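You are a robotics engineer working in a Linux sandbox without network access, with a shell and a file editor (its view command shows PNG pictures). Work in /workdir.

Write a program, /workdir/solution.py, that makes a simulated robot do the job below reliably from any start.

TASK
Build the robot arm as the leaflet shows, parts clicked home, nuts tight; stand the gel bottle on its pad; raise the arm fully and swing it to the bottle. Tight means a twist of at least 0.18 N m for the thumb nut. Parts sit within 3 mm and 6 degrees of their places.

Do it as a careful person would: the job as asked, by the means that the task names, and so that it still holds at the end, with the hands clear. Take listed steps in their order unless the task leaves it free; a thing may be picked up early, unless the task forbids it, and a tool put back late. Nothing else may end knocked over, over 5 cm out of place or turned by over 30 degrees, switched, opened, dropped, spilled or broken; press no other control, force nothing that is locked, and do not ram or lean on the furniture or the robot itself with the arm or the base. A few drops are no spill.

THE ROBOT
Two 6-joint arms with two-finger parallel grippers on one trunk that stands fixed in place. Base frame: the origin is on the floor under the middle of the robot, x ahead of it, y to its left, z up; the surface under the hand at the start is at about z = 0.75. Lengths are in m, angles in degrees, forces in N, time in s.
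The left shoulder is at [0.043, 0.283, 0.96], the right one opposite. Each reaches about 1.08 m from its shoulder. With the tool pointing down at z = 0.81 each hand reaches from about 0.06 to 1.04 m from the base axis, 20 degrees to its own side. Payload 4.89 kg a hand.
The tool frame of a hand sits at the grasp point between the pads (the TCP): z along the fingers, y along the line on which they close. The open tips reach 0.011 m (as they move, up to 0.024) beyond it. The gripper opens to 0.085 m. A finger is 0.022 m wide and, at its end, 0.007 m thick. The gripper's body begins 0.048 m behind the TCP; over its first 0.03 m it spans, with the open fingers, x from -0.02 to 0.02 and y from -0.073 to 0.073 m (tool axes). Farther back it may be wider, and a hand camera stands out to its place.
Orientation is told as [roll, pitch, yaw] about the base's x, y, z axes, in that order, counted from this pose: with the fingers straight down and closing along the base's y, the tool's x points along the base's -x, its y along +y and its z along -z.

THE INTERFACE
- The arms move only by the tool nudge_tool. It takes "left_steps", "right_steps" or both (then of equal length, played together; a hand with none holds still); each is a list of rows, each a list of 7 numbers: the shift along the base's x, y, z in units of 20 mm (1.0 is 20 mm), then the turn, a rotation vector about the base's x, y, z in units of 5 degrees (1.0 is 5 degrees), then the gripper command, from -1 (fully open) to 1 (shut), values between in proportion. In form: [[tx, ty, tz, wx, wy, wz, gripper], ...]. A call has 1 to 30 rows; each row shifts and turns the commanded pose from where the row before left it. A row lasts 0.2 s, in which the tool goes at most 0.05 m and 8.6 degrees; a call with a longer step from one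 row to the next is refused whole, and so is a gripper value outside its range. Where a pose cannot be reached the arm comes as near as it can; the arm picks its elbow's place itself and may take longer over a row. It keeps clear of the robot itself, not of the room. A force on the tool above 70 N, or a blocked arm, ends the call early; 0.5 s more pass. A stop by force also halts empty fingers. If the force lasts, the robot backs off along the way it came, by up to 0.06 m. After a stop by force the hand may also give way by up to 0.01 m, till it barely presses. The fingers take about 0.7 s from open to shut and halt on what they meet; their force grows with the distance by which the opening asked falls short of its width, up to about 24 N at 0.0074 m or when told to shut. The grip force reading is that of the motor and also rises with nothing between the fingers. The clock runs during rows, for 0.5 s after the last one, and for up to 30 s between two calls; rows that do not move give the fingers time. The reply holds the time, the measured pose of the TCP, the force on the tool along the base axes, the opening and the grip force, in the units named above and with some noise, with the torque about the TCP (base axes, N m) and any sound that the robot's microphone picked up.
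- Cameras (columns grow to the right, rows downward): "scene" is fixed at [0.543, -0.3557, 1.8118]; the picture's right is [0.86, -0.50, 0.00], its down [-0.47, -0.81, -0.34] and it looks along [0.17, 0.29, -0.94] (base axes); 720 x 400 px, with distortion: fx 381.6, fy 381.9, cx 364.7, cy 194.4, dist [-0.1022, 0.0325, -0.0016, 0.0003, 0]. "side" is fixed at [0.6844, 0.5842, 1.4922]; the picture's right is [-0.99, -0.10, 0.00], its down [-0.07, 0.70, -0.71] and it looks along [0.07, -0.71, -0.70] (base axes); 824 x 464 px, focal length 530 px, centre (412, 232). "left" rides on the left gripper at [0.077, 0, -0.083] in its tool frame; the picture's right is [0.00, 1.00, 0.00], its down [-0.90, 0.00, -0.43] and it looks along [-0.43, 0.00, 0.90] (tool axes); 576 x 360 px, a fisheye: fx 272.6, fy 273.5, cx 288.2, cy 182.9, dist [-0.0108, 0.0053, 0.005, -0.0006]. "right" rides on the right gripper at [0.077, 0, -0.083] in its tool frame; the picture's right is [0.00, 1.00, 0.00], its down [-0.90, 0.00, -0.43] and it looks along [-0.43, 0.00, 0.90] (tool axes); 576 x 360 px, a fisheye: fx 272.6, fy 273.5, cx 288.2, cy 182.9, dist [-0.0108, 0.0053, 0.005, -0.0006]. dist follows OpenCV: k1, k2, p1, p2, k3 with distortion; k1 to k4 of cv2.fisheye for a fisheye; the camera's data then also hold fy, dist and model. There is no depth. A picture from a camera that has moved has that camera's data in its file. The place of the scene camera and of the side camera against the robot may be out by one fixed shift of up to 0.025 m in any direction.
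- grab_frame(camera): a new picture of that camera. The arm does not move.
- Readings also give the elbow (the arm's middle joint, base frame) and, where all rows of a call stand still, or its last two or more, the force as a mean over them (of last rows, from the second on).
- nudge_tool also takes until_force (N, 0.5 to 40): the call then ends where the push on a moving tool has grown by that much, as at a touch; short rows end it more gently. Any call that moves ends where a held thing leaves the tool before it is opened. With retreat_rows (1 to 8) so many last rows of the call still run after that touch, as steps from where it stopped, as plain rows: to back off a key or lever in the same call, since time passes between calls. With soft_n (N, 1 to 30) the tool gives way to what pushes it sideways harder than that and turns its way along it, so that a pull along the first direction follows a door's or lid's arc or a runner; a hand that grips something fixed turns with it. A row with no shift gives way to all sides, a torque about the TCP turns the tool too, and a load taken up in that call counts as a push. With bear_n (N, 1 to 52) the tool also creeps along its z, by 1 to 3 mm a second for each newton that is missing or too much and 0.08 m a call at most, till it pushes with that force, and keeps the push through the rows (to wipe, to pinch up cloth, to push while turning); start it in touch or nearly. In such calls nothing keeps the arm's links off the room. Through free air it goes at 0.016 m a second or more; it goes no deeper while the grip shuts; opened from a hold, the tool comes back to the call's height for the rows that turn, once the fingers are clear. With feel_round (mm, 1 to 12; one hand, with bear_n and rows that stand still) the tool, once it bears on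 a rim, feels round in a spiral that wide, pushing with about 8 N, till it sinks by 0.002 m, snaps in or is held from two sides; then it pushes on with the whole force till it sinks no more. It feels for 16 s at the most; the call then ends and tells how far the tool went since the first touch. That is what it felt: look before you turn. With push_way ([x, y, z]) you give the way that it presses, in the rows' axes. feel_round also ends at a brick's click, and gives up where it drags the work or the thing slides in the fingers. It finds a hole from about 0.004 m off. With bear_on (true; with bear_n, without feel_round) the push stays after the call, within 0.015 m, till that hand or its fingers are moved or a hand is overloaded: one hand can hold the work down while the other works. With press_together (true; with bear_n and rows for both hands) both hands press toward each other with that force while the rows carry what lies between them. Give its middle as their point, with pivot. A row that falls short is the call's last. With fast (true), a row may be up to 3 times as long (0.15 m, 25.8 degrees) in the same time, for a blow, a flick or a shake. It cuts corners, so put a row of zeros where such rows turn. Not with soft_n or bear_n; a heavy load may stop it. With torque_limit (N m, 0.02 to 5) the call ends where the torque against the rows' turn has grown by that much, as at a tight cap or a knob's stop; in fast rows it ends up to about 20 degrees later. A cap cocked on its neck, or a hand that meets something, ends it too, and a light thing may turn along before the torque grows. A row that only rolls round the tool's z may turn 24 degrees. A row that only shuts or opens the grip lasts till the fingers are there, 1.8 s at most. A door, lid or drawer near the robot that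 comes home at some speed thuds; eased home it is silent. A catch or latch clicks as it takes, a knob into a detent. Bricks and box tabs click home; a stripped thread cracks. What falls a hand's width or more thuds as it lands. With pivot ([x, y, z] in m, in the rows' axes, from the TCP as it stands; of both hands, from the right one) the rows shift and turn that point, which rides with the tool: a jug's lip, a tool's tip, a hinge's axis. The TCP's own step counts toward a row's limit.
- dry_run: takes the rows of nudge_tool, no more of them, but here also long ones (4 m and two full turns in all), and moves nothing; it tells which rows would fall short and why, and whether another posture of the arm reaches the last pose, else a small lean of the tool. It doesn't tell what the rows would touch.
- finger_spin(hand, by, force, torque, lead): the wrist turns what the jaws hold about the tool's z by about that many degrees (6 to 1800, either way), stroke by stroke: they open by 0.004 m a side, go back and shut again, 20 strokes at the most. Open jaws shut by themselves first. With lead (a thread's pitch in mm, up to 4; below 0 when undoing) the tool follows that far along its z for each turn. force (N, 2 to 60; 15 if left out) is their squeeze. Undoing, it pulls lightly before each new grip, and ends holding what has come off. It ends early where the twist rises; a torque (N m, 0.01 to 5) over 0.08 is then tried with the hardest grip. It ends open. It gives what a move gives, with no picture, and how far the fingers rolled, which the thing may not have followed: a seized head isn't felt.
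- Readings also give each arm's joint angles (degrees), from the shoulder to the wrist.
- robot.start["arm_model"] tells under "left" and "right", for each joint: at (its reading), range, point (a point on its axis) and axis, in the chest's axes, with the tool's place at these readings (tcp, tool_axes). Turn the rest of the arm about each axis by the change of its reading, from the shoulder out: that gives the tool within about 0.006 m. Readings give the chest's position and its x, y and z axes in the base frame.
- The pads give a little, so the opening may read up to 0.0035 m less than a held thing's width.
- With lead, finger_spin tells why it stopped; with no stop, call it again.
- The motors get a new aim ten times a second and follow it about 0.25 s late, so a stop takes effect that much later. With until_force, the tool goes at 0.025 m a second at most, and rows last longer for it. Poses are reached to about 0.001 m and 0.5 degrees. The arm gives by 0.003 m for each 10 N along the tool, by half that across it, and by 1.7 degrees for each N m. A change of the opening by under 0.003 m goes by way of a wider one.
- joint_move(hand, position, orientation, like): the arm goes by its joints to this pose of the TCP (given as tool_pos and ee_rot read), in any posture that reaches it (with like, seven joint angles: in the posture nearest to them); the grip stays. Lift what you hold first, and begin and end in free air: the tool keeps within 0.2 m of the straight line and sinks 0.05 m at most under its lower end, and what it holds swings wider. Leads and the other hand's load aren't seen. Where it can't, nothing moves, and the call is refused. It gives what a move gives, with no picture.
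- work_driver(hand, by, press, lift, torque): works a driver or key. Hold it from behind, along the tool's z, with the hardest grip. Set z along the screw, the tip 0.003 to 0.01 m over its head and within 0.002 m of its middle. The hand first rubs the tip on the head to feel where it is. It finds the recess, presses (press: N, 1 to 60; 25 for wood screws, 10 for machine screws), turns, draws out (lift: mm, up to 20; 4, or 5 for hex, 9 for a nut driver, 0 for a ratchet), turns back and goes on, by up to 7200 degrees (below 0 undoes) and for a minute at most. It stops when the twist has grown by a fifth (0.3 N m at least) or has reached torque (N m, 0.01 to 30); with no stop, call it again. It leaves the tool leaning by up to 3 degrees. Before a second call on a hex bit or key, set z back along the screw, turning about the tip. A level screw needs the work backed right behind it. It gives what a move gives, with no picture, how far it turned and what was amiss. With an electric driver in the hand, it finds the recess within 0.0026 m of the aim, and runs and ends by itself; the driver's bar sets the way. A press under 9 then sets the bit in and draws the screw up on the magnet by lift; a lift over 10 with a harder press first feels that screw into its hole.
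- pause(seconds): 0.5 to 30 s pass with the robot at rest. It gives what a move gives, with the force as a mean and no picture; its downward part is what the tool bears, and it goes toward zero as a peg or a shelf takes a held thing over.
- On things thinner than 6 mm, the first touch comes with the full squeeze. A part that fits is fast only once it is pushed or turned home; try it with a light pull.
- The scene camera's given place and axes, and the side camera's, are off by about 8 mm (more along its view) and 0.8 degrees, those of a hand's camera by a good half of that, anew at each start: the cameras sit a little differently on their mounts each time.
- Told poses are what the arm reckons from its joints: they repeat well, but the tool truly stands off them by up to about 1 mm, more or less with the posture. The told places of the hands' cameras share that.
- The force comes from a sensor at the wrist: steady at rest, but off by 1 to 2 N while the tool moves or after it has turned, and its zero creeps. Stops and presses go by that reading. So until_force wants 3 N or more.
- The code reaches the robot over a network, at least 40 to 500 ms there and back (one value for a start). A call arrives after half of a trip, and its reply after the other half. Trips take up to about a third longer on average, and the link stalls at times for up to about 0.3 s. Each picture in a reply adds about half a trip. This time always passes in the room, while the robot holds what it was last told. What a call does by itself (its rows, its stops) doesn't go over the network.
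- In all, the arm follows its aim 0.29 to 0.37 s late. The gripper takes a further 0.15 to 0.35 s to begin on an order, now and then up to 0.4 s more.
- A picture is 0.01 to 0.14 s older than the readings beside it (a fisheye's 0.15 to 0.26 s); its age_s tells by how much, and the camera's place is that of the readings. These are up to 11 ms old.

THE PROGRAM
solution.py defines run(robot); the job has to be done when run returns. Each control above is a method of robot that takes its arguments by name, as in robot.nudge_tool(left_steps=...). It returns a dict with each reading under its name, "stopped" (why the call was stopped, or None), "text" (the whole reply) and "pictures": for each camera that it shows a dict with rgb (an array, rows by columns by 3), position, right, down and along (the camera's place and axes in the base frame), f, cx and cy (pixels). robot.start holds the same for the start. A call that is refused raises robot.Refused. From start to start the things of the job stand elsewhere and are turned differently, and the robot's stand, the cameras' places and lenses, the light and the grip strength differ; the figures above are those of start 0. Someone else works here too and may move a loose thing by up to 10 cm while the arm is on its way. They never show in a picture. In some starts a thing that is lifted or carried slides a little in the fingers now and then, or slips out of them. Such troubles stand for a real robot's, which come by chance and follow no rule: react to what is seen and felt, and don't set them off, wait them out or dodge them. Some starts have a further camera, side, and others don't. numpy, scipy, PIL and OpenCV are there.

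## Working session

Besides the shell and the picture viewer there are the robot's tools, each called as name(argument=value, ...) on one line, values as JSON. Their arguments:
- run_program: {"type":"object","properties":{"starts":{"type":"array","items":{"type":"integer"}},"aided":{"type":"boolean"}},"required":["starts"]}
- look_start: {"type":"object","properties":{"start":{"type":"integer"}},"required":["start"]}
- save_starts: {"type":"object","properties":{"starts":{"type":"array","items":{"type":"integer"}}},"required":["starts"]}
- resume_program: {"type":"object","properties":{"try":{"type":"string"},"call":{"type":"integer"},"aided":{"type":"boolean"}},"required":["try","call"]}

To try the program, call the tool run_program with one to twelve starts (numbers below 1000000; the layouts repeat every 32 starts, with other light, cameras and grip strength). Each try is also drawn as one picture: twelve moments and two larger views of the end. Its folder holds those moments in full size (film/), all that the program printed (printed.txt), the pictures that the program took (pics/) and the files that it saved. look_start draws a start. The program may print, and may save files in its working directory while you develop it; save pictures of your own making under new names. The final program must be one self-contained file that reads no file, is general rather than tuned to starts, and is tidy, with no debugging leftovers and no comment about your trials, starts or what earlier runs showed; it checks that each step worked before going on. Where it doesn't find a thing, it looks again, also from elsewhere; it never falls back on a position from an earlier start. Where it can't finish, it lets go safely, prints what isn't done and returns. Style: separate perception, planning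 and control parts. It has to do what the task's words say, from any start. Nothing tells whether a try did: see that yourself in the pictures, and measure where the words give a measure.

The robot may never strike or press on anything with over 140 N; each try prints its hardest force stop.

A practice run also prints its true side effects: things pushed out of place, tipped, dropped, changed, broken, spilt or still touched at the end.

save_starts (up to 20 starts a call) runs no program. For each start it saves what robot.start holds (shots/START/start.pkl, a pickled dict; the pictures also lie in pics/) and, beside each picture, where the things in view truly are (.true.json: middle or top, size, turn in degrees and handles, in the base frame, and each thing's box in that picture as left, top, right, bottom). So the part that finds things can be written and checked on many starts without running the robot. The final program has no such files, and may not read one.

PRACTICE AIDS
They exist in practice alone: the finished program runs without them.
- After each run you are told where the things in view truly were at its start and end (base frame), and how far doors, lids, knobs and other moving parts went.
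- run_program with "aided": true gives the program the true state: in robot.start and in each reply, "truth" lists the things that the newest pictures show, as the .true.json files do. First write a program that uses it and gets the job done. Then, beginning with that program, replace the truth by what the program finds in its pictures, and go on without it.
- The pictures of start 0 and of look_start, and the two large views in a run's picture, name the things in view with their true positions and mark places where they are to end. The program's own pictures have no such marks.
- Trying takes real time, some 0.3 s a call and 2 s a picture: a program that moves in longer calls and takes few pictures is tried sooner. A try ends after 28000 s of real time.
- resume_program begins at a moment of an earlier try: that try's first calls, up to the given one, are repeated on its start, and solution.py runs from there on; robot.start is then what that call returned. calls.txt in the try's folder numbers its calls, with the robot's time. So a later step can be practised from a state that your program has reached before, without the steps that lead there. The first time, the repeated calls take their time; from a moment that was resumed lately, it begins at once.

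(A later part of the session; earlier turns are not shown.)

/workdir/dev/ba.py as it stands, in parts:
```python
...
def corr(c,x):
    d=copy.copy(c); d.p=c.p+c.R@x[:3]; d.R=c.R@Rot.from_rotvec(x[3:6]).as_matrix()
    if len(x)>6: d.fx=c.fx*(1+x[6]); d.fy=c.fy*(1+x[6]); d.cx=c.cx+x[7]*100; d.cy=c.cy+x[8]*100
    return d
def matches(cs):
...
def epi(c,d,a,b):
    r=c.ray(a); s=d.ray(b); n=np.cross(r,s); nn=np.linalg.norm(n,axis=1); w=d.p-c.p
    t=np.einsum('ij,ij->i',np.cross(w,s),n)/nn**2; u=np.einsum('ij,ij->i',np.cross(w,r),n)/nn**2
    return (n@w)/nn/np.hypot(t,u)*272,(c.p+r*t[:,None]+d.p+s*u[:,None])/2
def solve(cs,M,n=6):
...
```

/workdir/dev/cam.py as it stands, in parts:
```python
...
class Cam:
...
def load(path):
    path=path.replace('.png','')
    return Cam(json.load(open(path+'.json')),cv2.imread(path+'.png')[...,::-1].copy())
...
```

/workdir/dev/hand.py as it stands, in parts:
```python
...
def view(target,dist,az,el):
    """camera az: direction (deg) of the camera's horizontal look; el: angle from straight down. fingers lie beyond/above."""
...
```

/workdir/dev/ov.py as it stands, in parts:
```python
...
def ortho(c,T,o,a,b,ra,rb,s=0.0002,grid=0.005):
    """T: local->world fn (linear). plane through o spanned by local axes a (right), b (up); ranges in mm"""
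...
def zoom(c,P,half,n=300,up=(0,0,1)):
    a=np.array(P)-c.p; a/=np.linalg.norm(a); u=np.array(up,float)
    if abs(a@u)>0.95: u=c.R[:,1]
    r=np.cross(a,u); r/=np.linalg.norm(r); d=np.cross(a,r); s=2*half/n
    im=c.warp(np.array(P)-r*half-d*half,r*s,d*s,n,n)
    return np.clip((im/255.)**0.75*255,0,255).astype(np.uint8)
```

View /workdir/tmp/a.png

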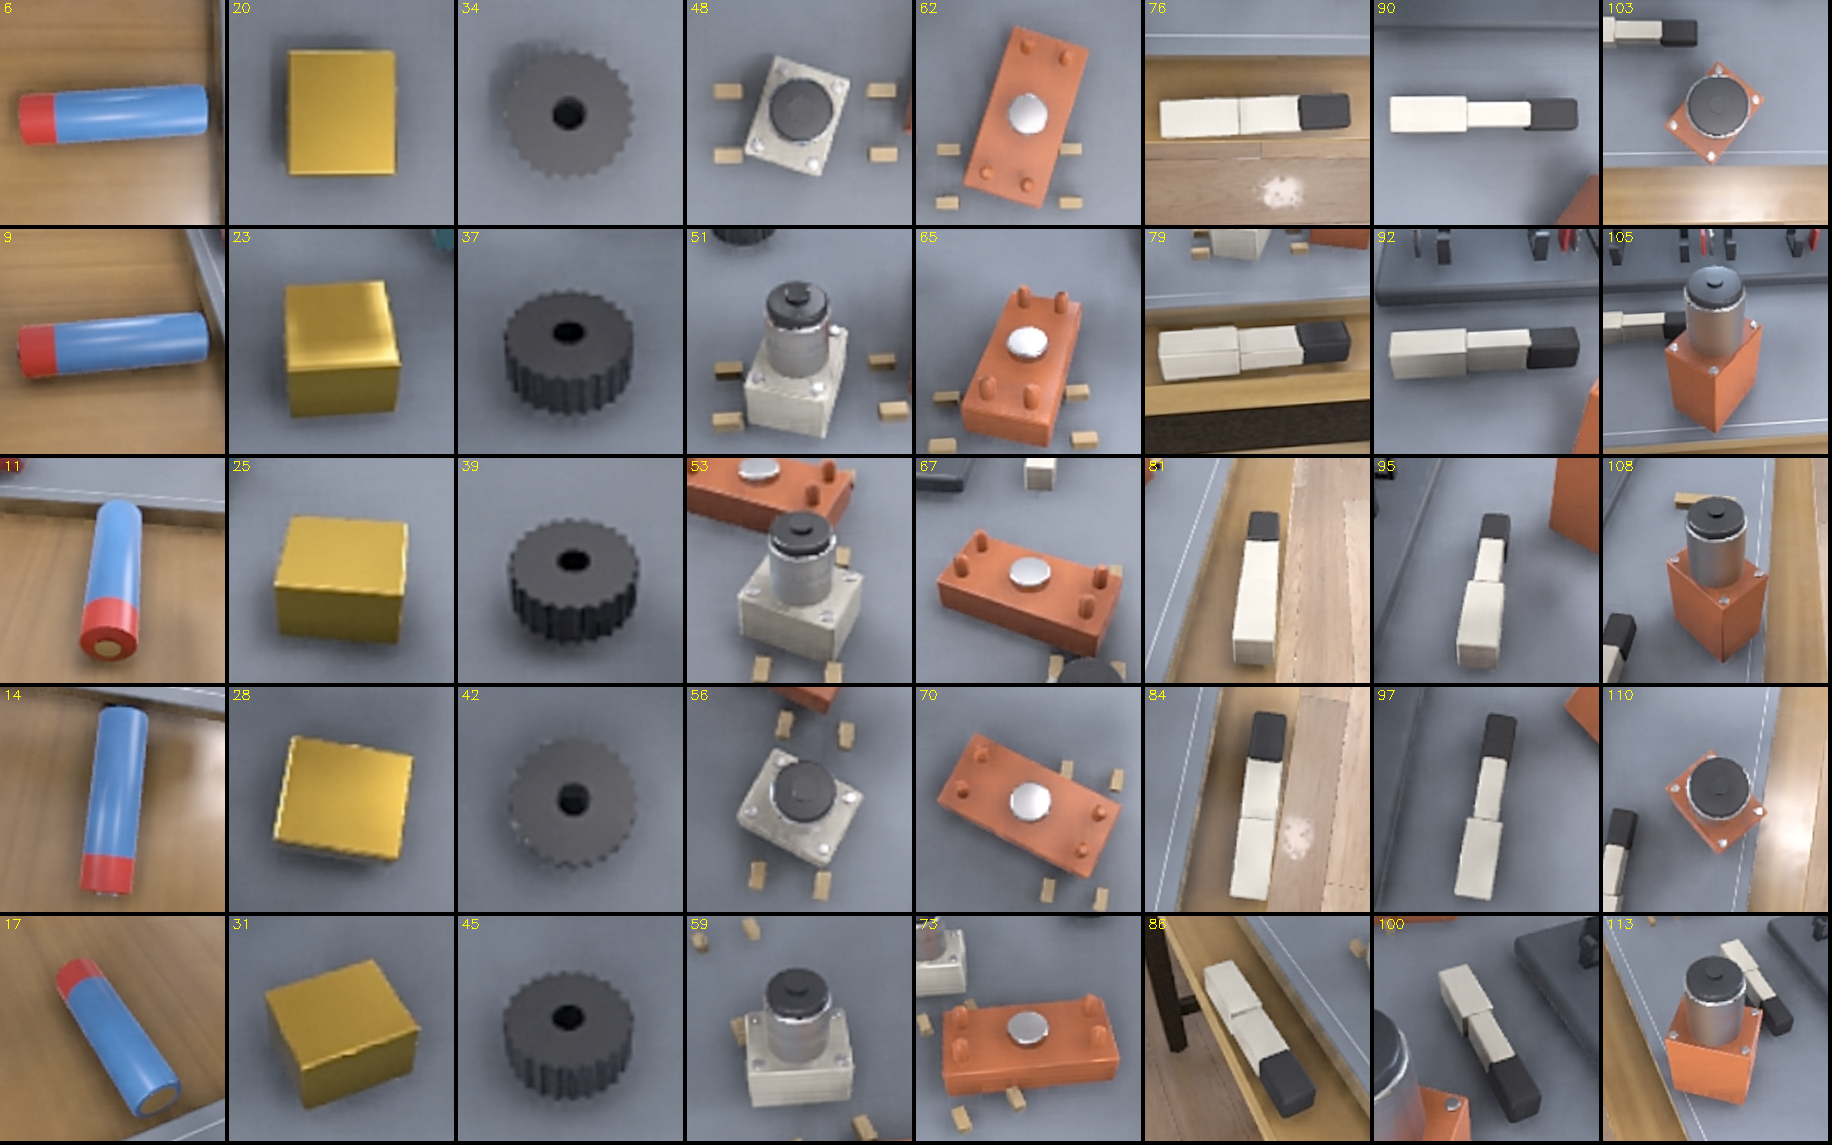

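```bash
cd /workdir; cat > tmp/t.py <<'E'
import sys,pickle; sys.path.insert(0,'dev')
from ba import *
fs=[f for f in sorted(glob.glob('runs/008*/pics/*left.png')) if '000_' not in f]
cs=[load(f) for f in fs]; print(cs[0].d)
M=matches(cs); pickle.dump(M,open('tmp/M008.pkl','wb'))
x=solve(cs,M); x9=solve(cs,M,9)
k=[corr(c,x) for c in cs]
e=np.concatenate([epi(k[i],k[j],a,b)[0] for i,j,a,b in M]); print(np.histogram(abs(e),[0,.1,.2,.3,.5,.75,1,1.5,2,3,5,20])[0])
P=np.concatenate([epi(k[i],k[j],a,b)[1] for i,j,a,b in M])
for lo,hi in ((.7,.745),(.745,.755),(.755,.765),(.765,.775),(.775,.8),(.8,.9)):
    m=(P[:,2]>lo)&(P[:,2]<hi); print(lo,m.sum(),np.median(abs(e[m])))
E
python3 tmp/t.py
```

```text
{'position': [0.7085, 0.2804, 0.9085], 'right': [0.0006, 1.0, -0.0015], 'down': [0.9747, -0.0002, 0.2233], 'along': [0.2233, -0.0016, -0.9747], 'f': 272.6, 'cx': 288.2, 'cy': 182.9, 'fy': 273.5, 'dist': [-0.0108, 0.0053, 0.005, -0.0006], 'model': 'fisheye', 'age_s': 0.244}
2430 med 0.7914236526226184 x mm/mrad [ 6.32  0.46 -6.29  3.2   0.04 -1.12] sd [0.07 0.11 0.06 0.61 0.35 0.2 ]
2430 med 0.7927756068016127 x mm/mrad [ 6.26  0.5  -6.57  1.81 -2.97 -1.27  1.29 -8.79  4.01] sd [0.08 0.12 0.19 1.19 2.3  0.23 0.87 6.66 3.12]
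[253 239 188 280 227 136 190  95 142 187 457]
0.7 126 2.886475174241001
0.745 139 1.790664265440032
0.755 678 0.49181801958815047
0.765 817 0.41651642331286465
0.775 488 1.4476932150769888
0.8 174 7.508801449769038
```

```bash
cd /workdir; mkdir -p src; cat > src/10_geometry.py <<'E'
import itertools
import time
from dataclasses import dataclass, field

import cv2
import numpy as np
from scipy.spatial.transform import Rotation

# --------------------------------------------------------------------------------------
# Geometry. Lengths are in mm, angles in degrees, poses are 4 x 4 matrices.
# --------------------------------------------------------------------------------------

X, Y, Z = np.eye(3)


def unit(v):
    v = np.asarray(v, float)
    return v / (np.linalg.norm(v, axis=-1, keepdims=True) + 1e-12)


def pose(rot=np.eye(3), at=(0, 0, 0)):
    T = np.eye(4)
    T[:3, :3], T[:3, 3] = rot, at
    return T


def shift(x, y=None, z=None):
    return pose(at=x if y is None else (x, y, z))


def turn(axis, degrees=1.0, about=(0, 0, 0)):
    rot = Rotation.from_rotvec(np.asarray(axis, float) * degrees, degrees=True).as_matrix()
    return pose(rot, about - rot @ np.asarray(about, float))


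def inv(T):
    return pose(T[:3, :3].T, -T[:3, :3].T @ T[:3, 3])


def apply(T, points):
    return np.asarray(points, float) @ T[:3, :3].T + T[:3, 3]


def rotvec(T):
    return Rotation.from_matrix(T[:3, :3]).as_rotvec(degrees=True)


def angle(u, v):
    return float(np.degrees(np.arccos(np.clip(unit(u) @ unit(v), -1, 1))))


def heading(T):
    return float(np.degrees(np.arctan2(T[1, 0], T[0, 0])))


def twist(step):
    """The pose for three shifts and a rotation vector."""
    return shift(step[:3]) @ turn(step[3:])


def untwist(T):
    return np.r_[T[:3, 3], rotvec(T)]


def blend(A, B, share):
    """The pose that lies this share of the way from A to B."""
    rot = turn(rotvec(B @ inv(A)), share)[:3, :3] @ A[:3, :3]
    return pose(rot, A[:3, 3] + share * (B[:3, 3] - A[:3, 3]))


class Solid:
    """A convex prism: a counter-clockwise outline drawn out along z from low to high."""

    def __init__(self, outline, low, high, paint, frame=np.eye(4), smooth=False, sharp=1.0):
        self.outline, self.low, self.high = np.asarray(outline, float), low, high
        self.paint, self.frame, self.smooth, self.sharp = paint, frame, smooth, sharp
        self.runs = np.roll(self.outline, -1, 0) - self.outline
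        self.sides = unit(np.cross(np.c_[self.runs, np.zeros(len(self.runs))], Z))
        normals = np.vstack([self.sides, Z, -Z]) @ frame[:3, :3].T
        offsets = np.r_[np.sum(self.sides[:, :2] * self.outline, 1), high, -low]
        self.planes = np.c_[normals, offsets + normals @ frame[:3, 3]]
        self.corners = apply(frame, [[*p, z] for p in self.outline for z in (low, high)])

    def moved(self, T):
        return Solid(self.outline, self.low, self.high, self.paint, T @ self.frame,
                     self.smooth, self.sharp)

    def edges(self, spacing):
        """Rows of point, direction, the two faces' normals and whether the faces blend."""
        rows = []
        for i, (p, run, side) in enumerate(zip(self.outline, self.runs, self.sides)):
            along = unit([*run, 0])
            for s in _spread(np.linalg.norm(run), spacing, 0 if self.smooth else 1):
                rows.append([*(p + along[:2] * s), self.high, *along, *side, *Z, 0])
                if self.high - self.low > 0.5:
                    rows.append([*(p + along[:2] * s), self.low, *along, *side, *-Z, 0])
            if self.high - self.low > 2.5:
                for s in _spread(self.high - self.low, spacing, 1):
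                    rows.append([*p, self.low + s, *Z, *side, *self.sides[i - 1], self.smooth])
        rows = np.array(rows)
        rows[:, :12] = (rows[:, :12].reshape(-1, 3) @ self.frame[:3, :3].T).reshape(-1, 12)
        rows[:, :3] += self.frame[:3, 3]
        return rows

    def patches(self, spacing):
        """Rows of point, normal and area that tile the surface."""
        rows = []
        lengths = np.linalg.norm(self.runs, axis=1)
        ends = np.cumsum(lengths)
        heights = _spread(self.high - self.low, spacing)
        if self.smooth:
            walk = _spread(ends[-1], min(spacing, ends[-1] / 6))
            walk = [(s, ends[-1] / len(walk)) for s in walk]
        else:
            walk = [(end - s, length / len(_spread(length, spacing)))
                    for end, length in zip(ends, lengths) for s in _spread(length, spacing)]
        for s, width in walk:
            i = np.searchsorted(ends, s)
            p = self.outline[i] + self.runs[i] * (1 - (ends[i] - s) / lengths[i])
            area = width * (self.high - self.low) / len(heights)
            rows += [[*p, self.low + h, *self.sides[i], area] for h in heights]
        low, high = self.outline.min(0), self.outline.max(0)
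        grid = low + np.array(list(itertools.product(*[_spread(d, spacing) for d in high - low])))
        grid = grid[np.all(grid @ self.sides[:, :2].T
                           <= np.sum(self.sides[:, :2] * self.outline, 1) + 1e-6, 1)]
        area = cv2.contourArea(self.outline.astype(np.float32)) / max(len(grid), 1)
        rows += [[*p, z, *n, area] for p in grid for z, n in ((self.high, Z), (self.low, -Z))]
        rows = np.array(rows)
        rows[:, :3] = apply(self.frame, rows[:, :3])
        rows[:, 3:6] = rows[:, 3:6] @ self.frame[:3, :3].T
        return rows


def _spread(length, spacing, margin=0.0):
    margin = min(margin, length / 4)
    count = max(1, round((length - 2 * margin) / spacing))
    return margin + (np.arange(count) + 0.5) * (length - 2 * margin) / count


def box(xs, ys, zs, paint, **more):
    (x0, x1), (y0, y1), (z0, z1) = [(-s / 2, s / 2) if np.isscalar(s) else sorted(s)
                                    for s in (xs, ys, zs)]
    return Solid([(x0, y0), (x1, y0), (x1, y1), (x0, y1)], z0, z1, paint, **more)


def rod(centre, diameter, zs, paint, **more):
    count = 12 if diameter < 8 else 24 if diameter < 40 else 64
    a = (np.arange(count) + 0.5) * 2 * np.pi / count
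    outline = np.asarray(centre) + diameter / 2 * np.c_[np.cos(a), np.sin(a)]
    return Solid(outline, min(zs), max(zs), paint, smooth=True, **more)


class Shape:
    """A rigid thing made of solids."""

    def __init__(self, solids, edge_spacing=2.0, patch_spacing=4.0):
        self.solids = solids
        self.edge_spacing, self.patch_spacing = edge_spacing, patch_spacing
        self.planes = np.vstack([s.planes for s in solids]).astype(np.float32)
        self.firsts = np.cumsum([0] + [len(s.planes) for s in solids[:-1]])
        self.corners = np.vstack([s.corners for s in solids])
        self.low, self.high = self.corners.min(0), self.corners.max(0)
        self.middle = (self.low + self.high) / 2
        self.radius = np.linalg.norm(self.corners - self.middle, axis=1).max()
        self._edges = self._patches = None

    @property
    def edges(self):
        """As Solid.edges, with the solid's sharpness in a further column."""
        if self._edges is None:
            rows = [np.pad(s.edges(self.edge_spacing), ((0, 0), (0, 1)), constant_values=s.sharp)
                    for s in self.solids if s.sharp]
            rows = np.vstack(rows)
            self._edges = rows[self.distance(rows[:, :3]) > -0.3]
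        return self._edges

    @property
    def patches(self):
        """As Solid.patches, the bare ones alone, with the solid's number in a further column."""
        if self._patches is None:
            rows = np.vstack([np.pad(s.patches(self.patch_spacing), ((0, 0), (0, 1)),
                                     constant_values=i) for i, s in enumerate(self.solids)])
            self._patches = rows[self.distance(rows[:, :3] + 0.03 * rows[:, 3:6]) > 0]
        return self._patches

    def distance(self, points):
        """How far points lie outside (near corners a little less); negative inside."""
        heights = self.planes[:, :3] @ np.asarray(points, np.float32).T - self.planes[:, 3:]
        return np.maximum.reduceat(heights, self.firsts).min(0)

    def hides(self, points, eye, grown=-0.15):
        """Which points have this shape, grown by so much, between them and the eye."""
        start = (self.planes[:, :3] @ eye - self.planes[:, 3] - grown).astype(np.float32)[:, None]
        rate = self.planes[:, :3] @ (points - eye).T.astype(np.float32)
        rate[np.abs(rate) < 1e-6] = 1e-6
        at = -start / rate
        enters = np.maximum.reduceat(np.where(rate < 0, at, 0), self.firsts)
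        leaves = np.minimum.reduceat(np.where(rate > 0, at, 1), self.firsts)
        return np.any(np.maximum(enters, 0) < np.minimum(leaves, 1), 0)
E
cat > src/30_camera.py <<'E'


# --------------------------------------------------------------------------------------
# Perception: pictures
# --------------------------------------------------------------------------------------

class View:
    """One picture with its camera. The camera's frame has x right, y down and z along."""

    def __init__(self, picture, mount=np.eye(4)):
        u, _, vt = np.linalg.svd(np.array([picture[k] for k in ("right", "down", "along")]).T)
        self.told = pose(u @ vt, np.asarray(picture["position"]) * 1000)
        self.pose = self.told @ mount
        self.focal = np.array([picture["f"], picture.get("fy", picture["f"])])
        self.centre = np.array([picture["cx"], picture["cy"]])
        self.dist = [float(k) for k in picture.get("dist", [0] * 5)]
        self.fisheye = picture.get("model") == "fisheye"
        self.rgb = np.asarray(picture["rgb"])
        self.tone = cv2.GaussianBlur(np.sqrt(self.rgb.astype(np.float32) + 8) * 16, (0, 0), 0.6)
        self.screens = []

    @property
    def eye(self):
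        return self.pose[:3, 3]

    def project(self, points):
        local = (points - self.eye.astype(points.dtype)) @ self.pose[:3, :3].astype(points.dtype)
        x, y, z = local[..., 0], local[..., 1], local[..., 2]
        k = self.dist
        if self.fisheye:
            r = np.sqrt(x * x + y * y) + 1e-9
            t = np.minimum(np.arctan2(r, z), 1.5)
            s = t * t
            gain = t * (1 + s * (k[0] + s * (k[1] + s * (k[2] + s * k[3])))) / r
            a, b = x * gain, y * gain
        else:
            x, y = x / np.maximum(z, 1), y / np.maximum(z, 1)
            s = np.minimum(x * x + y * y, 2)
            gain = 1 + s * (k[0] + s * (k[1] + s * k[4]))
            a = x * gain + 2 * k[2] * x * y + k[3] * (s + 2 * x * x)
            b = y * gain + 2 * k[3] * x * y + k[2] * (s + 2 * y * y)
        (fx, fy), (cx, cy) = self.focal.tolist(), self.centre.tolist()
        return np.stack([a * fx + cx, b * fy + cy], -1)

    def within(self, pixels, margin=3):
        height, width = self.rgb.shape[:2]
        u, v = pixels[..., 0], pixels[..., 1]
        inside = (u > margin) & (u < width - 1 - margin) & (v > margin) & (v < height - 1 - margin)
        if self.fisheye:
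            inside &= np.hypot(u - self.centre[0], v - self.centre[1]) < 0.5 * width - margin
        return inside

    def sees(self, points, screens=()):
        """Which points are in the picture and behind neither the gripper nor the screens."""
        seen = self.within(self.project(points))
        for shape, T, grown in [*self.screens, *screens]:
            back = inv(T)
            ahead, eye = apply(back, points[seen]), apply(back, self.eye)
            rays = unit(ahead - eye)
            near = np.linalg.norm(np.cross(shape.middle - eye, rays), axis=1) < shape.radius + 2
            if near.any():
                seen[np.flatnonzero(seen)[near]] = ~shape.hides(ahead[near], eye, grown)
        return seen


def sample(image, pixels):
    """The image's values at a two-dimensional array of pixel places."""
    pixels = np.asarray(pixels, np.float32)
    return cv2.remap(image, pixels[..., 0], pixels[..., 1], cv2.INTER_LINEAR,
                     borderMode=cv2.BORDER_REPLICATE)
E
cat > src/40_edges.py <<'E'


# --------------------------------------------------------------------------------------
# Perception: fitting shapes to the edges in pictures
# --------------------------------------------------------------------------------------

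class Outline:
    """The edge points of a posed shape that one view shows, with the contrast across each."""

    STEP = 0.5

    def __init__(self, shape, T, view, reach, screens=()):
        self.view = view
        rows = shape.edges
        to_eye = unit(apply(inv(T), view.eye) - rows[:, :3])
        first, second = np.sum(rows[:, 6:9] * to_eye, 1), np.sum(rows[:, 9:12] * to_eye, 1)
        rim = (first > 0) != (second > 0)
        crease = (first > 0) & (second > 0) & (rows[:, 12] == 0)
        keep = (rim | crease) & (np.abs(np.sum(rows[:, 3:6] * to_eye, 1)) < 0.94)
        keep[keep] = view.sees(apply(T, rows[keep, :3]), [(shape, T, -0.15), *screens])
        self.index = np.flatnonzero(keep)
        rows = rows[keep]
        self.points = rows[:, :3]
        self.trust = np.where(rim[keep], 1.0, 0.35) * rows[:, 13]
        self.pixels = view.project(apply(T, self.points))
        along = view.project(apply(T, self.points + 0.1 * rows[:, 3:6])) - self.pixels
        self.trust *= np.minimum(1, np.linalg.norm(along, axis=1) * shape.edge_spacing * 4)
        along = unit(along)
        self.across = along[:, ::-1] * [1, -1]
        count = int(np.ceil(reach / self.STEP))
        self.offsets = np.arange(-count, count + 1) * self.STEP
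        self.peaks = np.zeros((len(rows), len(self.offsets)))
        self.places = self.peaks + self.offsets
        if len(rows):
            self._find_peaks(along, count)

    def _find_peaks(self, along, count):
        steps = np.arange(-count - 2, count + 3) * self.STEP
        line = self.pixels[:, None] + steps[:, None] * self.across[:, None]
        tone = sum(sample(self.view.tone, line + s * along[:, None]) for s in (-1, 0, 1)) / 3
        slope = tone[:, 2:] - tone[:, :-2]
        grey = slope.mean(2)
        slope = np.sqrt(grey ** 2 + 2 * np.sum((slope - grey[..., None]) ** 2, 2))
        before, here, after = slope[:, :-2], slope[:, 1:-1], slope[:, 2:]
        self.peaks = np.where((here >= before) & (here > after), here, 0)
        bend = np.minimum(before - 2 * here + after, -1e-6)
        self.places = self.offsets + self.STEP * np.clip((before - after) / (2 * bend), -1, 1)

    def offset(self, T, points=None):
        """How far across its edge each point has moved when the shape has the pose T."""
        pixels = self.view.project(apply(T, self.points if points is None else points))
        return np.sum((pixels - self.pixels) * self.across, 1)

    def match(self, T, slack):
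        """Each point's way to its likeliest edge (pixels) and the weight that this deserves."""
        gaps = self.places - self.offset(T)[:, None]
        strength = self.peaks ** 2 / (self.peaks ** 2 + 36) * (self.peaks + 10) ** 0.5
        best = np.argmax(strength * np.exp(-0.5 * (gaps / (1.5 * slack)) ** 2), 1)
        rows = np.arange(len(best))
        gap, peak = gaps[rows, best], self.peaks[rows, best]
        return gap, self.trust * peak ** 2 / (peak ** 2 + 36) / (1 + (gap / slack) ** 2) ** 2

    def rates(self, T, frame):
        """How the offsets change when the shape shifts and turns in the given frame."""
        world = apply(T, self.points)
        pixels = self.view.project(world)
        slope = np.stack([np.sum((self.view.project(world + 0.01 * axis) - pixels)
                                 * self.across, 1) for axis in frame[:3, :3].T], 1) / 0.01
        return np.c_[slope, np.radians(np.cross(apply(inv(frame), world), slope))]


@dataclass
class Fit:
    pose: np.ndarray
    support: float
    spread: np.ndarray


def fit_edges(shape, T, views, freedom, reach=4.0, screens=(), axes=None, prior=None):
    """Moves the shape onto the edges in the views.

    freedom: how far the pose may stray from the prior (T itself if none is given), as three
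    shifts and three turns along the axes (the world's if none are given), about the middle.
    """
    prior = T if prior is None else prior
    frame = pose(np.eye(3) if axes is None else axes[:3, :3], apply(prior, shape.middle))
    stiffness = np.diag(1 / np.asarray(freedom, float) ** 2)
    for slacks in ((reach / 2, reach / 2, reach / 3, reach / 4), (1.0, 0.8, 0.7, 0.6, 0.6)):
        outlines = [Outline(shape, T, v, 2 * slacks[0] + 1, screens) for v in views]
        rates = [o.rates(T, frame) for o in outlines]
        for slack in slacks:
            normal = stiffness.copy()
            pull = -stiffness @ untwist(inv(frame) @ T @ inv(prior) @ frame)
            for outline, rate in zip(outlines, rates):
                gap, weight = outline.match(T, slack)
                weight = weight / (4 * slack ** 2)
                normal += rate.T @ (rate * weight[:, None])
                pull += rate.T @ (weight * gap)
            T = frame @ twist(np.linalg.solve(normal, pull)) @ inv(frame) @ T
    found = sum(o.match(T, 1.2)[1].sum() for o in outlines)
    wanted = sum(o.trust.sum() for o in outlines)
    return Fit(T, found / (wanted + 5), np.sqrt(np.diag(np.linalg.inv(normal))))
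E
cat > dev/lib.py <<'E'
import glob,json,pickle,sys
for _f in sorted(glob.glob('/workdir/src/*.py')):
    exec(compile(open(_f).read(),_f,'exec'),globals())
def loadpic(path):
    path=path.replace('.png','')
    d=json.load(open(path+'.json')); d['rgb']=cv2.imread(path+'.png')[...,::-1].copy(); return d
def runpics(run,cam):
    return {int(f.split('/')[-1].split('_')[0]):loadpic(f) for f in sorted(glob.glob(f'/workdir/runs/{run}_*/pics/*_{cam}.png')) if '/000_' not in f}
def save(p,rgb): cv2.imwrite(p,np.ascontiguousarray(rgb[...,::-1]))
def tile(ims,cols,out='/workdir/tmp/a.png'):
    h=max(i.shape[0] for i in ims); w=max(i.shape[1] for i in ims)
    ims=[cv2.copyMakeBorder(i,0,h-i.shape[0]+2,0,w-i.shape[1]+2,0) for i in ims]
    while len(ims)%cols: ims.append(np.zeros_like(ims[0]))
    save(out,np.vstack([np.hstack(ims[i:i+cols]) for i in range(0,len(ims),cols)]))
def draw(view,items,centre=None,half=None,n=400,label='',gamma=0.75):
    """items: [(shape,T)], crop round centre (world) with half size in mm"""
    if centre is None: c=np.array(view.rgb.shape[1::-1])/2; hp=c.copy(); s=n/(2*hp[0])
    else:
        centre=np.array(centre,float); c=view.project(centre); hp=np.ones(2)*half*view.focal[0]/np.linalg.norm(centre-view.eye); s=n/(2*hp[0])
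    o=c-hp
    im=cv2.warpAffine(view.rgb,np.array([[s,0,-o[0]*s],[0,s,-o[1]*s]]),(int(2*hp[0]*s),int(2*hp[1]*s)),flags=cv2.INTER_CUBIC)
    im=((im/255.)**gamma*255).astype(np.uint8)
    for k,(sh,T) in enumerate(items):
        ol=Outline(sh,T,view,2,[(a,b,-0.15) for j,(a,b) in enumerate(items) if j!=k])
        if not len(ol.points): continue
        g,w=ol.match(T,1.2)
        for p,q in zip((ol.pixels-o)*s,w/(ol.trust+1e-9)):
            cv2.circle(im,(int(p[0]*8),int(p[1]*8)),7,(0,255,0) if q>0.4 else (255,0,255),-1,cv2.LINE_AA,3)
    cv2.putText(im,str(label),(3,12),0,0.45,(255,255,0))
    return im
def measure(build,P,free,T,views,tfree=(5,5,5,3,3,3),cal=True,percam=0.3,slacks=(3,2,1.5,1,.8,.7,.6,.6),screens=(),show=True):
    """joint fit of shape parameters, pose, mount and small per-view offsets"""
    P=dict(P); n=len(views); k=len(free); dv=np.zeros((n,6)); T0=T.copy(); P0=dict(P)
    mount=inv(views[0].told)@views[0].pose
    for slack in slacks:
        sh=build(P); E=sh.edges; D=[]
        for f in free:
            Q=dict(P); Q[f]+=1e-4; e=build(Q).edges
            D.append((e[:,:3]-E[:,:3])/1e-4 if e.shape==E.shape else np.zeros((len(E),3)))
        N=np.zeros((k+12+6*n,)*2); g=np.zeros(len(N)); tot=[]
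        for i,v in enumerate(views):
            o=Outline(sh,T,v,2*slack+1,screens)
            if not len(o.points): continue
            gap,w=o.match(T,slack); w=w/slack**2; tot.append((gap,w))
            Jp=np.array([o.offset(T,o.points+0.01*d[o.index])/0.01 for d in D]).reshape(k,len(gap)).T
            Jc=-o.rates(T,v.pose); J=np.hstack([Jp,o.rates(T,T),Jc,Jc]); idx=np.r_[0:k+12,k+12+6*i:k+18+6*i]
            N[np.ix_(idx,idx)]+=J.T@(J*w[:,None]); g[idx]+=J.T@(w*gap)
        sd=np.r_[[2]*k,tfree,([5]*3+[1]*3) if cal else [1e-4]*6,np.tile([percam]*3+[percam/4]*3,n)]
        cur=np.r_[[P[f]-P0[f] for f in free],untwist(inv(T0)@T),np.zeros(6),dv.ravel()]
        N+=np.diag(1/sd**2); d=np.linalg.solve(N,g-cur/sd**2)
        for f,x in zip(free,d): P[f]+=x
        T=T@twist(d[k:k+6]); mount=mount@twist(d[k+6:k+12]); dv+=d[k+12:].reshape(n,6)
        for v,x in zip(views,dv): v.pose=v.told@mount@twist(x)
    gap=np.concatenate([t[0] for t in tot]); w=np.concatenate([t[1] for t in tot])
    if show:
        s=np.sqrt(np.diag(np.linalg.inv(N)))
        print('rms',round(float(np.sqrt((w*gap**2).sum()/w.sum())),2),'pose',np.round(untwist(T),2),'mount',np.round(untwist(mount),2),'dv',np.round(dv.std(0),2))
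        print(', '.join(f'{f}={P[f]:.2f}'+('?' if s[j]>0.3 else '') for j,f in enumerate(free)))
    return P,T
np.set_printoptions(suppress=True,linewidth=200,precision=3)
E
cat > tmp/mbase.py <<'E'
import sys; sys.path.insert(0,'dev')
from lib import *
import cam
P=dict(pl=340,pw=190,ph=12,tx=-100,ty=37,td=110,th=22,a0=-156,a1=21.5,aw=30,az0=52,az1=68,p1=-149.5,p2=-135.5,pd=5,ph2=75,s1=-44.5,s2=8.5,sd=6,sh=90,
 q0=61,q1=74,qw=34,qh=68,m1=-109.5,m2=-90.5,my=78,md=6,mh=30,px=129,py=-65.5,pd1=56,pd2=49,by=-64.5,c1=-139,c2=-96,c3=-64,c4=-21,cw=6,ci=19,co=24,ch=26,cb=15,
 k1=-153,k2=-82,k3=-77.5,k4=-7,kt=2,kw=12,kh=26,y0=15.5,y1=21.5,yh=76,r0=-72,r1=17,rz=5,cap=16,capt=2,lip=3,liph=72)
def build(P):
    g=type('g',(),P); up=turn(X,90)
    S=[box(g.pl,g.pw,(0,g.ph),'plate',sharp=.3),rod((g.tx,g.ty),g.td,(g.ph,g.th),'teal'),
       box((g.a0,g.a1),(g.ty-g.aw/2,g.ty+g.aw/2),(g.az0,g.az1),'cream'),
       rod((g.p1,g.ty),g.pd,(g.az1,g.ph2),'cream'),rod((g.p2,g.ty),g.pd,(g.az1,g.ph2),'cream'),
       rod((g.s1,g.ty),g.sd,(g.az1,g.sh),'steel'),rod((g.s2,g.ty),g.sd,(g.az1,g.sh),'steel'),
       box((g.q0,g.q1),(g.ty-g.qw/2,g.ty+g.qw/2),(g.ph,g.qh),'teal'),
       rod((g.m1,g.my),g.md,(g.th,g.mh),'cream'),rod((g.m2,g.my),g.md,(g.th,g.mh),'cream'),
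       rod((g.px,g.py),g.pd1,(g.ph,g.ph+.1),'orange'),rod((g.px,g.py),g.pd2,(g.ph,g.ph+.2),'cream')]
    for s in(-1,1):
        S.append(box((g.q0,g.q1),(g.ty+s*g.qw/2,g.ty+s*(g.qw/2-g.lip)),(g.qh,g.liph),'teal'))
        y=sorted([-(g.ty+s*g.y0),-(g.ty+s*g.y1)])
        S.append(Solid([(g.tx-26,g.th),(g.tx+26,g.th),(g.tx+18,g.yh-12),(g.tx+14,g.yh-4),(g.tx+8,g.yh),(g.tx-8,g.yh),(g.tx-14,g.yh-4),(g.tx-18,g.yh-12)],y[0],y[1],'teal',frame=up,sharp=.3))
        S.append(rod((g.tx,60),g.cap,(-(g.ty+s*g.y1),-(g.ty+s*(g.y1+g.capt))),'steel',frame=up))
        S.append(Solid([(g.r0,60-g.rz/2),(g.r1,60-g.rz/2),(g.r1,60+g.rz/2),(g.r0,60+g.rz/2)],-(g.ty+s*g.aw/2)-.1,-(g.ty+s*g.aw/2)+.1,'orange',frame=up))
    for c in(g.c1,g.c2,g.c3,g.c4):
        S.append(box((c-g.cw/2,c+g.cw/2),(g.by-g.ci/2,g.by+g.ci/2),(g.ph,g.cb),'black'))
        for s in(-1,1): S.append(box((c-g.cw/2,c+g.cw/2),(g.by+s*g.ci/2,g.by+s*g.co/2),(g.ph,g.ch),'black'))
    for c in(g.k1,g.k2,g.k3,g.k4): S.append(box((c-g.kt/2,c+g.kt/2),(g.by-g.kw/2,g.by+g.kw/2),(g.ph,g.kh),'red'))
    return Shape(S,2.5)
if __name__=='__main__':
    C=pickle.load(open('tmp/cams_007_right.pkl','rb')); pics=runpics('007','right')
    V={k:View(p,twist([.33,2.04,-.06,-.38,-.14,0])) for k,p in pics.items()}
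    fing=Shape([box(40,(36,90),(-70,14),'black'),box(40,(-90,-36),(-70,14),'black'),box(80,150,(-90,-45),'black')])
    CAM=pose(np.array([[0,1,0],[-0.902,0,-0.4317],[-0.4317,0,0.902]]).T,(77,0,-83))
    for v in V.values(): v.screens=[(fing,v.pose@inv(CAM),0)]
    T=pose(turn(Z,-90)[:3,:3],(819.5,-91,760))
    free=[f for f in P if f not in('tx','ty','ph')]
    Q,T=measure(build,P,free,T,list(V.values()),slacks=(2,1.5,1,.8,.6,.6))
    sh=build(Q)
    pickle.dump((Q,T,{k:v.pose for k,v in V.items()}),open('tmp/base_fit.pkl','wb'))
    tile([draw(V[k],[(sh,T)],apply(T,c),h,600,k) for k,c,h in((44,(-85,-55,20),85),(39,(-100,37,50),75),(35,(25,37,60),70),(102,(-100,37,50),75),(135,(-70,-20,30),90),(87,(-40,-60,20),45))],3)
E
time python3 tmp/mbase.py
```

```text
rms 0.28 pose [819.16 -90.84 759.95   0.03   0.09 -90.1 ] mount [ 0.45  2.22 -0.21 -0.35 -0.18  0.05] dv [0.16 0.14 0.15 0.03 0.03 0.03]
pl=338.17, pw=188.42, td=111.42, th=21.41, a0=-155.39, a1=21.41, aw=31.56, az0=53.51, az1=67.42, p1=-148.75, p2=-134.54, pd=3.65, ph2=76.05, s1=-44.00, s2=8.16, sd=5.58, sh=91.23, q0=63.06, q1=72.03, qw=36.57, qh=67.05, m1=-109.19, m2=-90.95, my=77.51, md=5.28, mh=29.33, px=128.28, py=-64.47, pd1=56.78, pd2=48.52, by=-64.93, c1=-138.93, c2=-94.87, c3=-64.84, c4=-20.89, cw=5.55, ci=19.26, co=24.36, ch=24.98, cb=15.57, k1=-151.72, k2=-82.34, k3=-77.27, k4=-8.01, kt=2.23, kw=11.68, kh=26.31, y0=16.73, y1=22.45, yh=76.48, r0=-73.64?, r1=16.64, rz=4.40, cap=15.90, capt=1.71, lip=2.94, liph=71.68
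real	0m18.164s
user	0m34.332s
sys	0m0.541s
```

View /workdir/tmp/a.png

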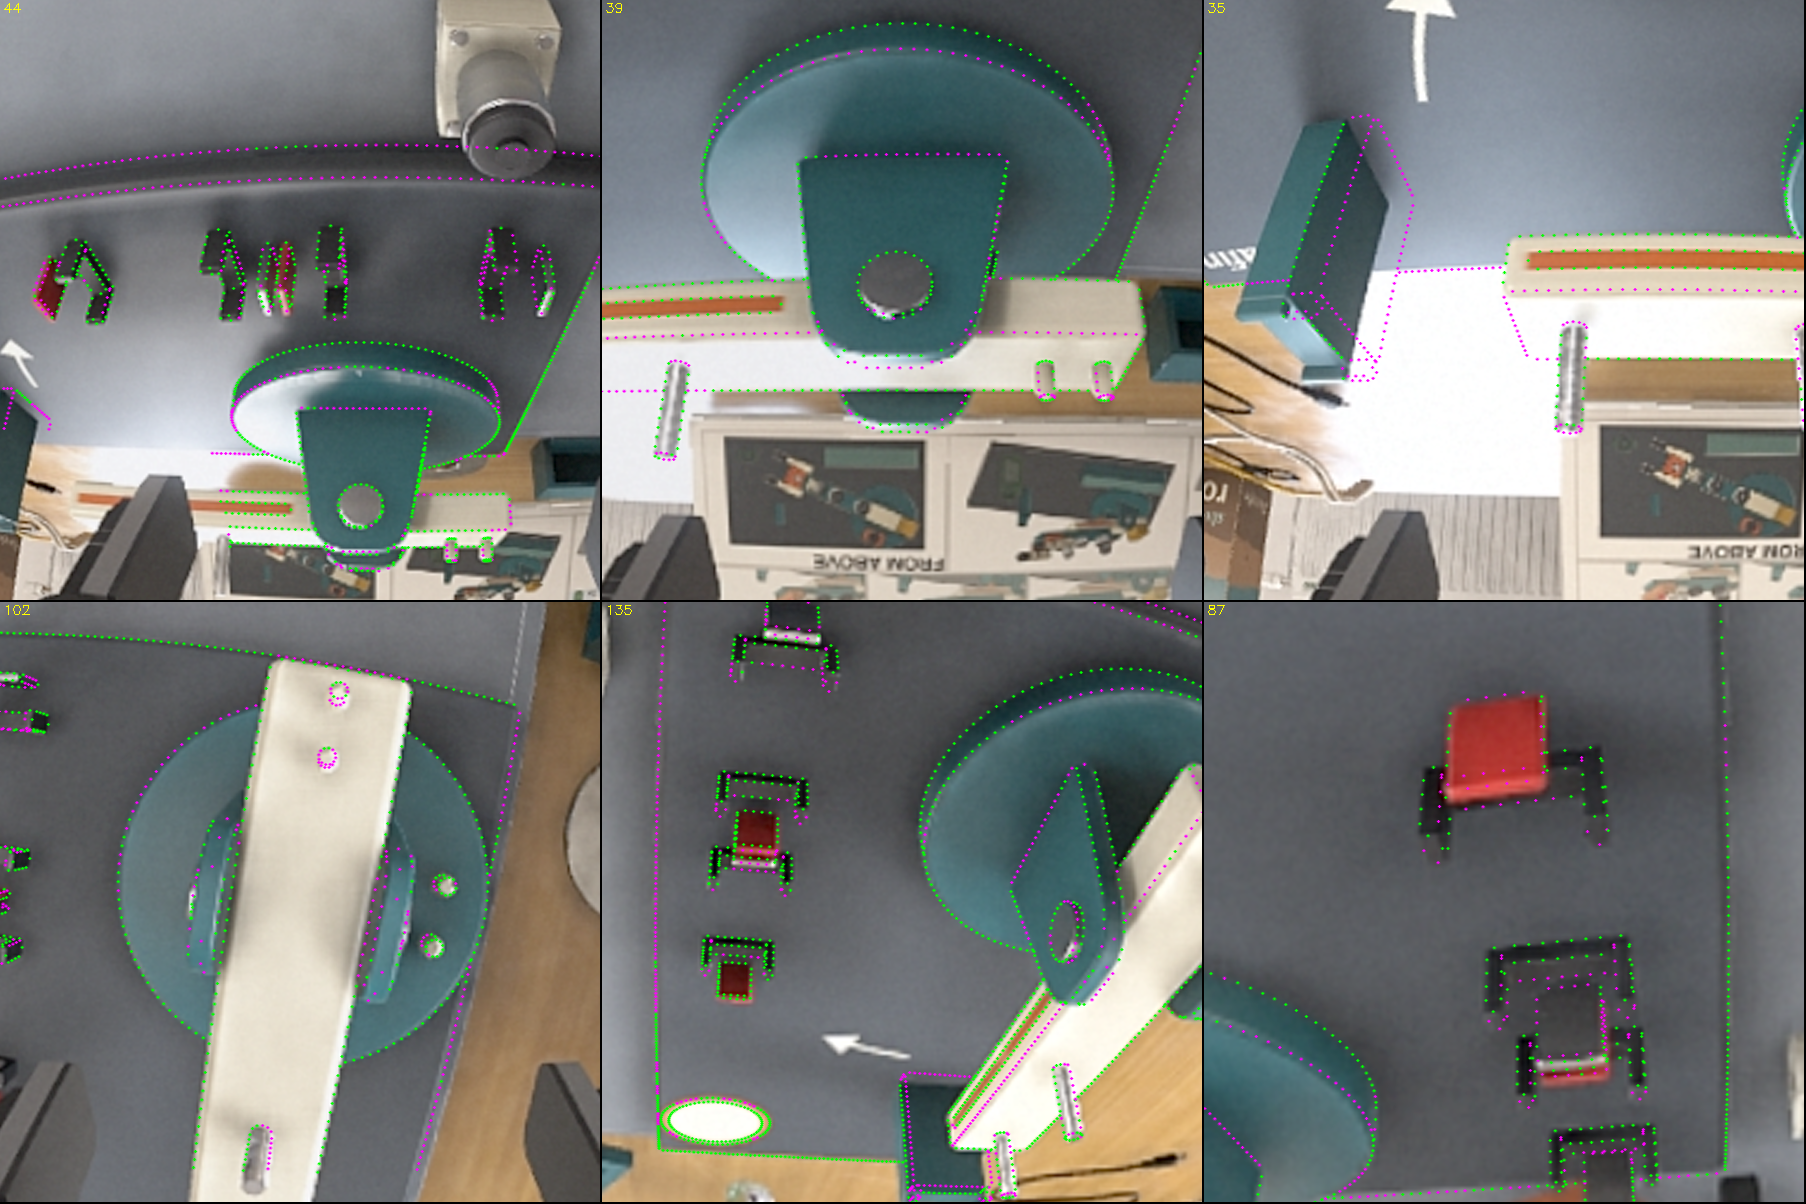

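```bash
cd /workdir; cat > tmp/t.py <<'E'
import sys; sys.path.insert(0,'dev'); sys.path.insert(0,'tmp')
from mbase import *
Q,T,poses=pickle.load(open('tmp/base_fit.pkl','rb'))
pics=runpics('007','right'); V={k:View(p,twist([.45,2.22,-.21,-.35,-.18,0.05])) for k,p in pics.items()}
fing=Shape([box(40,(36,90),(-70,14),'black'),box(40,(-90,-36),(-70,14),'black'),box(80,150,(-90,-45),'black')])
CAM=pose(np.array([[0,1,0],[-0.902,0,-0.4317],[-0.4317,0,0.902]]).T,(77,0,-83))
for v in V.values(): v.screens=[(fing,v.pose@inv(CAM),0)]
Q.update(q0=72,q1=86,qw=37,pd=5,pl=339,pw=189)
Q,T=measure(build,Q,[f for f in P if f not in('tx','ty','ph','pd')],T,list(V.values()),slacks=(1.5,1.2,1,.8,.6,.6))
from ov import ortho,zoom; import ov
c=cam.Cam(pics[112]); c.p=V[112].pose[:3,3]/1000; c.R=V[112].pose[:3,:3]
TT=lambda p:apply(T,np.array(p)*1000)/1000
a=ortho(c,TT,(0,0,12),0,1,(25,65),(-35,25),s=0.0001)
C=pickle.load(open('tmp/cams_008_right.pkl','rb')); K=list(C); print(K)
ims=[zoom(C[k],(0.736,-0.359,0.762),0.095,420) for k in K[:4]]
ims2=[zoom(C[k],(0.71,-0.449,0.80),0.065,300) for k in K[5:9]]
ov.tile([ims,[a]+ims2])
E
python3 tmp/t.py
```

```text
rms 0.27 pose [819.15 -90.86 760.11   0.05   0.07 -90.1 ] mount [ 0.45  2.28 -0.09 -0.33 -0.19  0.05] dv [0.17 0.13 0.15 0.03 0.04 0.03]
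pl=337.82, pw=188.02, td=111.52, th=20.95, a0=-155.32, a1=21.48, aw=31.69, az0=53.50, az1=67.16, p1=-148.04, p2=-134.19, ph2=75.51, s1=-43.93, s2=8.09, sd=5.48, sh=91.51, q0=71.26, q1=84.80, qw=36.95, qh=67.51, m1=-109.16, m2=-90.98, my=77.48, md=5.26, mh=29.09, px=128.16, py=-64.45, pd1=56.71, pd2=48.46, by=-64.90, c1=-138.87, c2=-94.85, c3=-64.88, c4=-20.92, cw=5.63, ci=19.28, co=24.34, ch=24.91, cb=15.54, k1=-151.38, k2=-82.40, k3=-77.33, k4=-8.22, kt=2.23, kw=11.66, kh=27.17, y0=16.77, y1=22.42, yh=76.27, r0=-73.89, r1=16.48, rz=4.47, cap=15.54, capt=2.32, lip=2.57, liph=72.02
[125, 127, 129, 131, 134, 136, 138, 140, 143]
```

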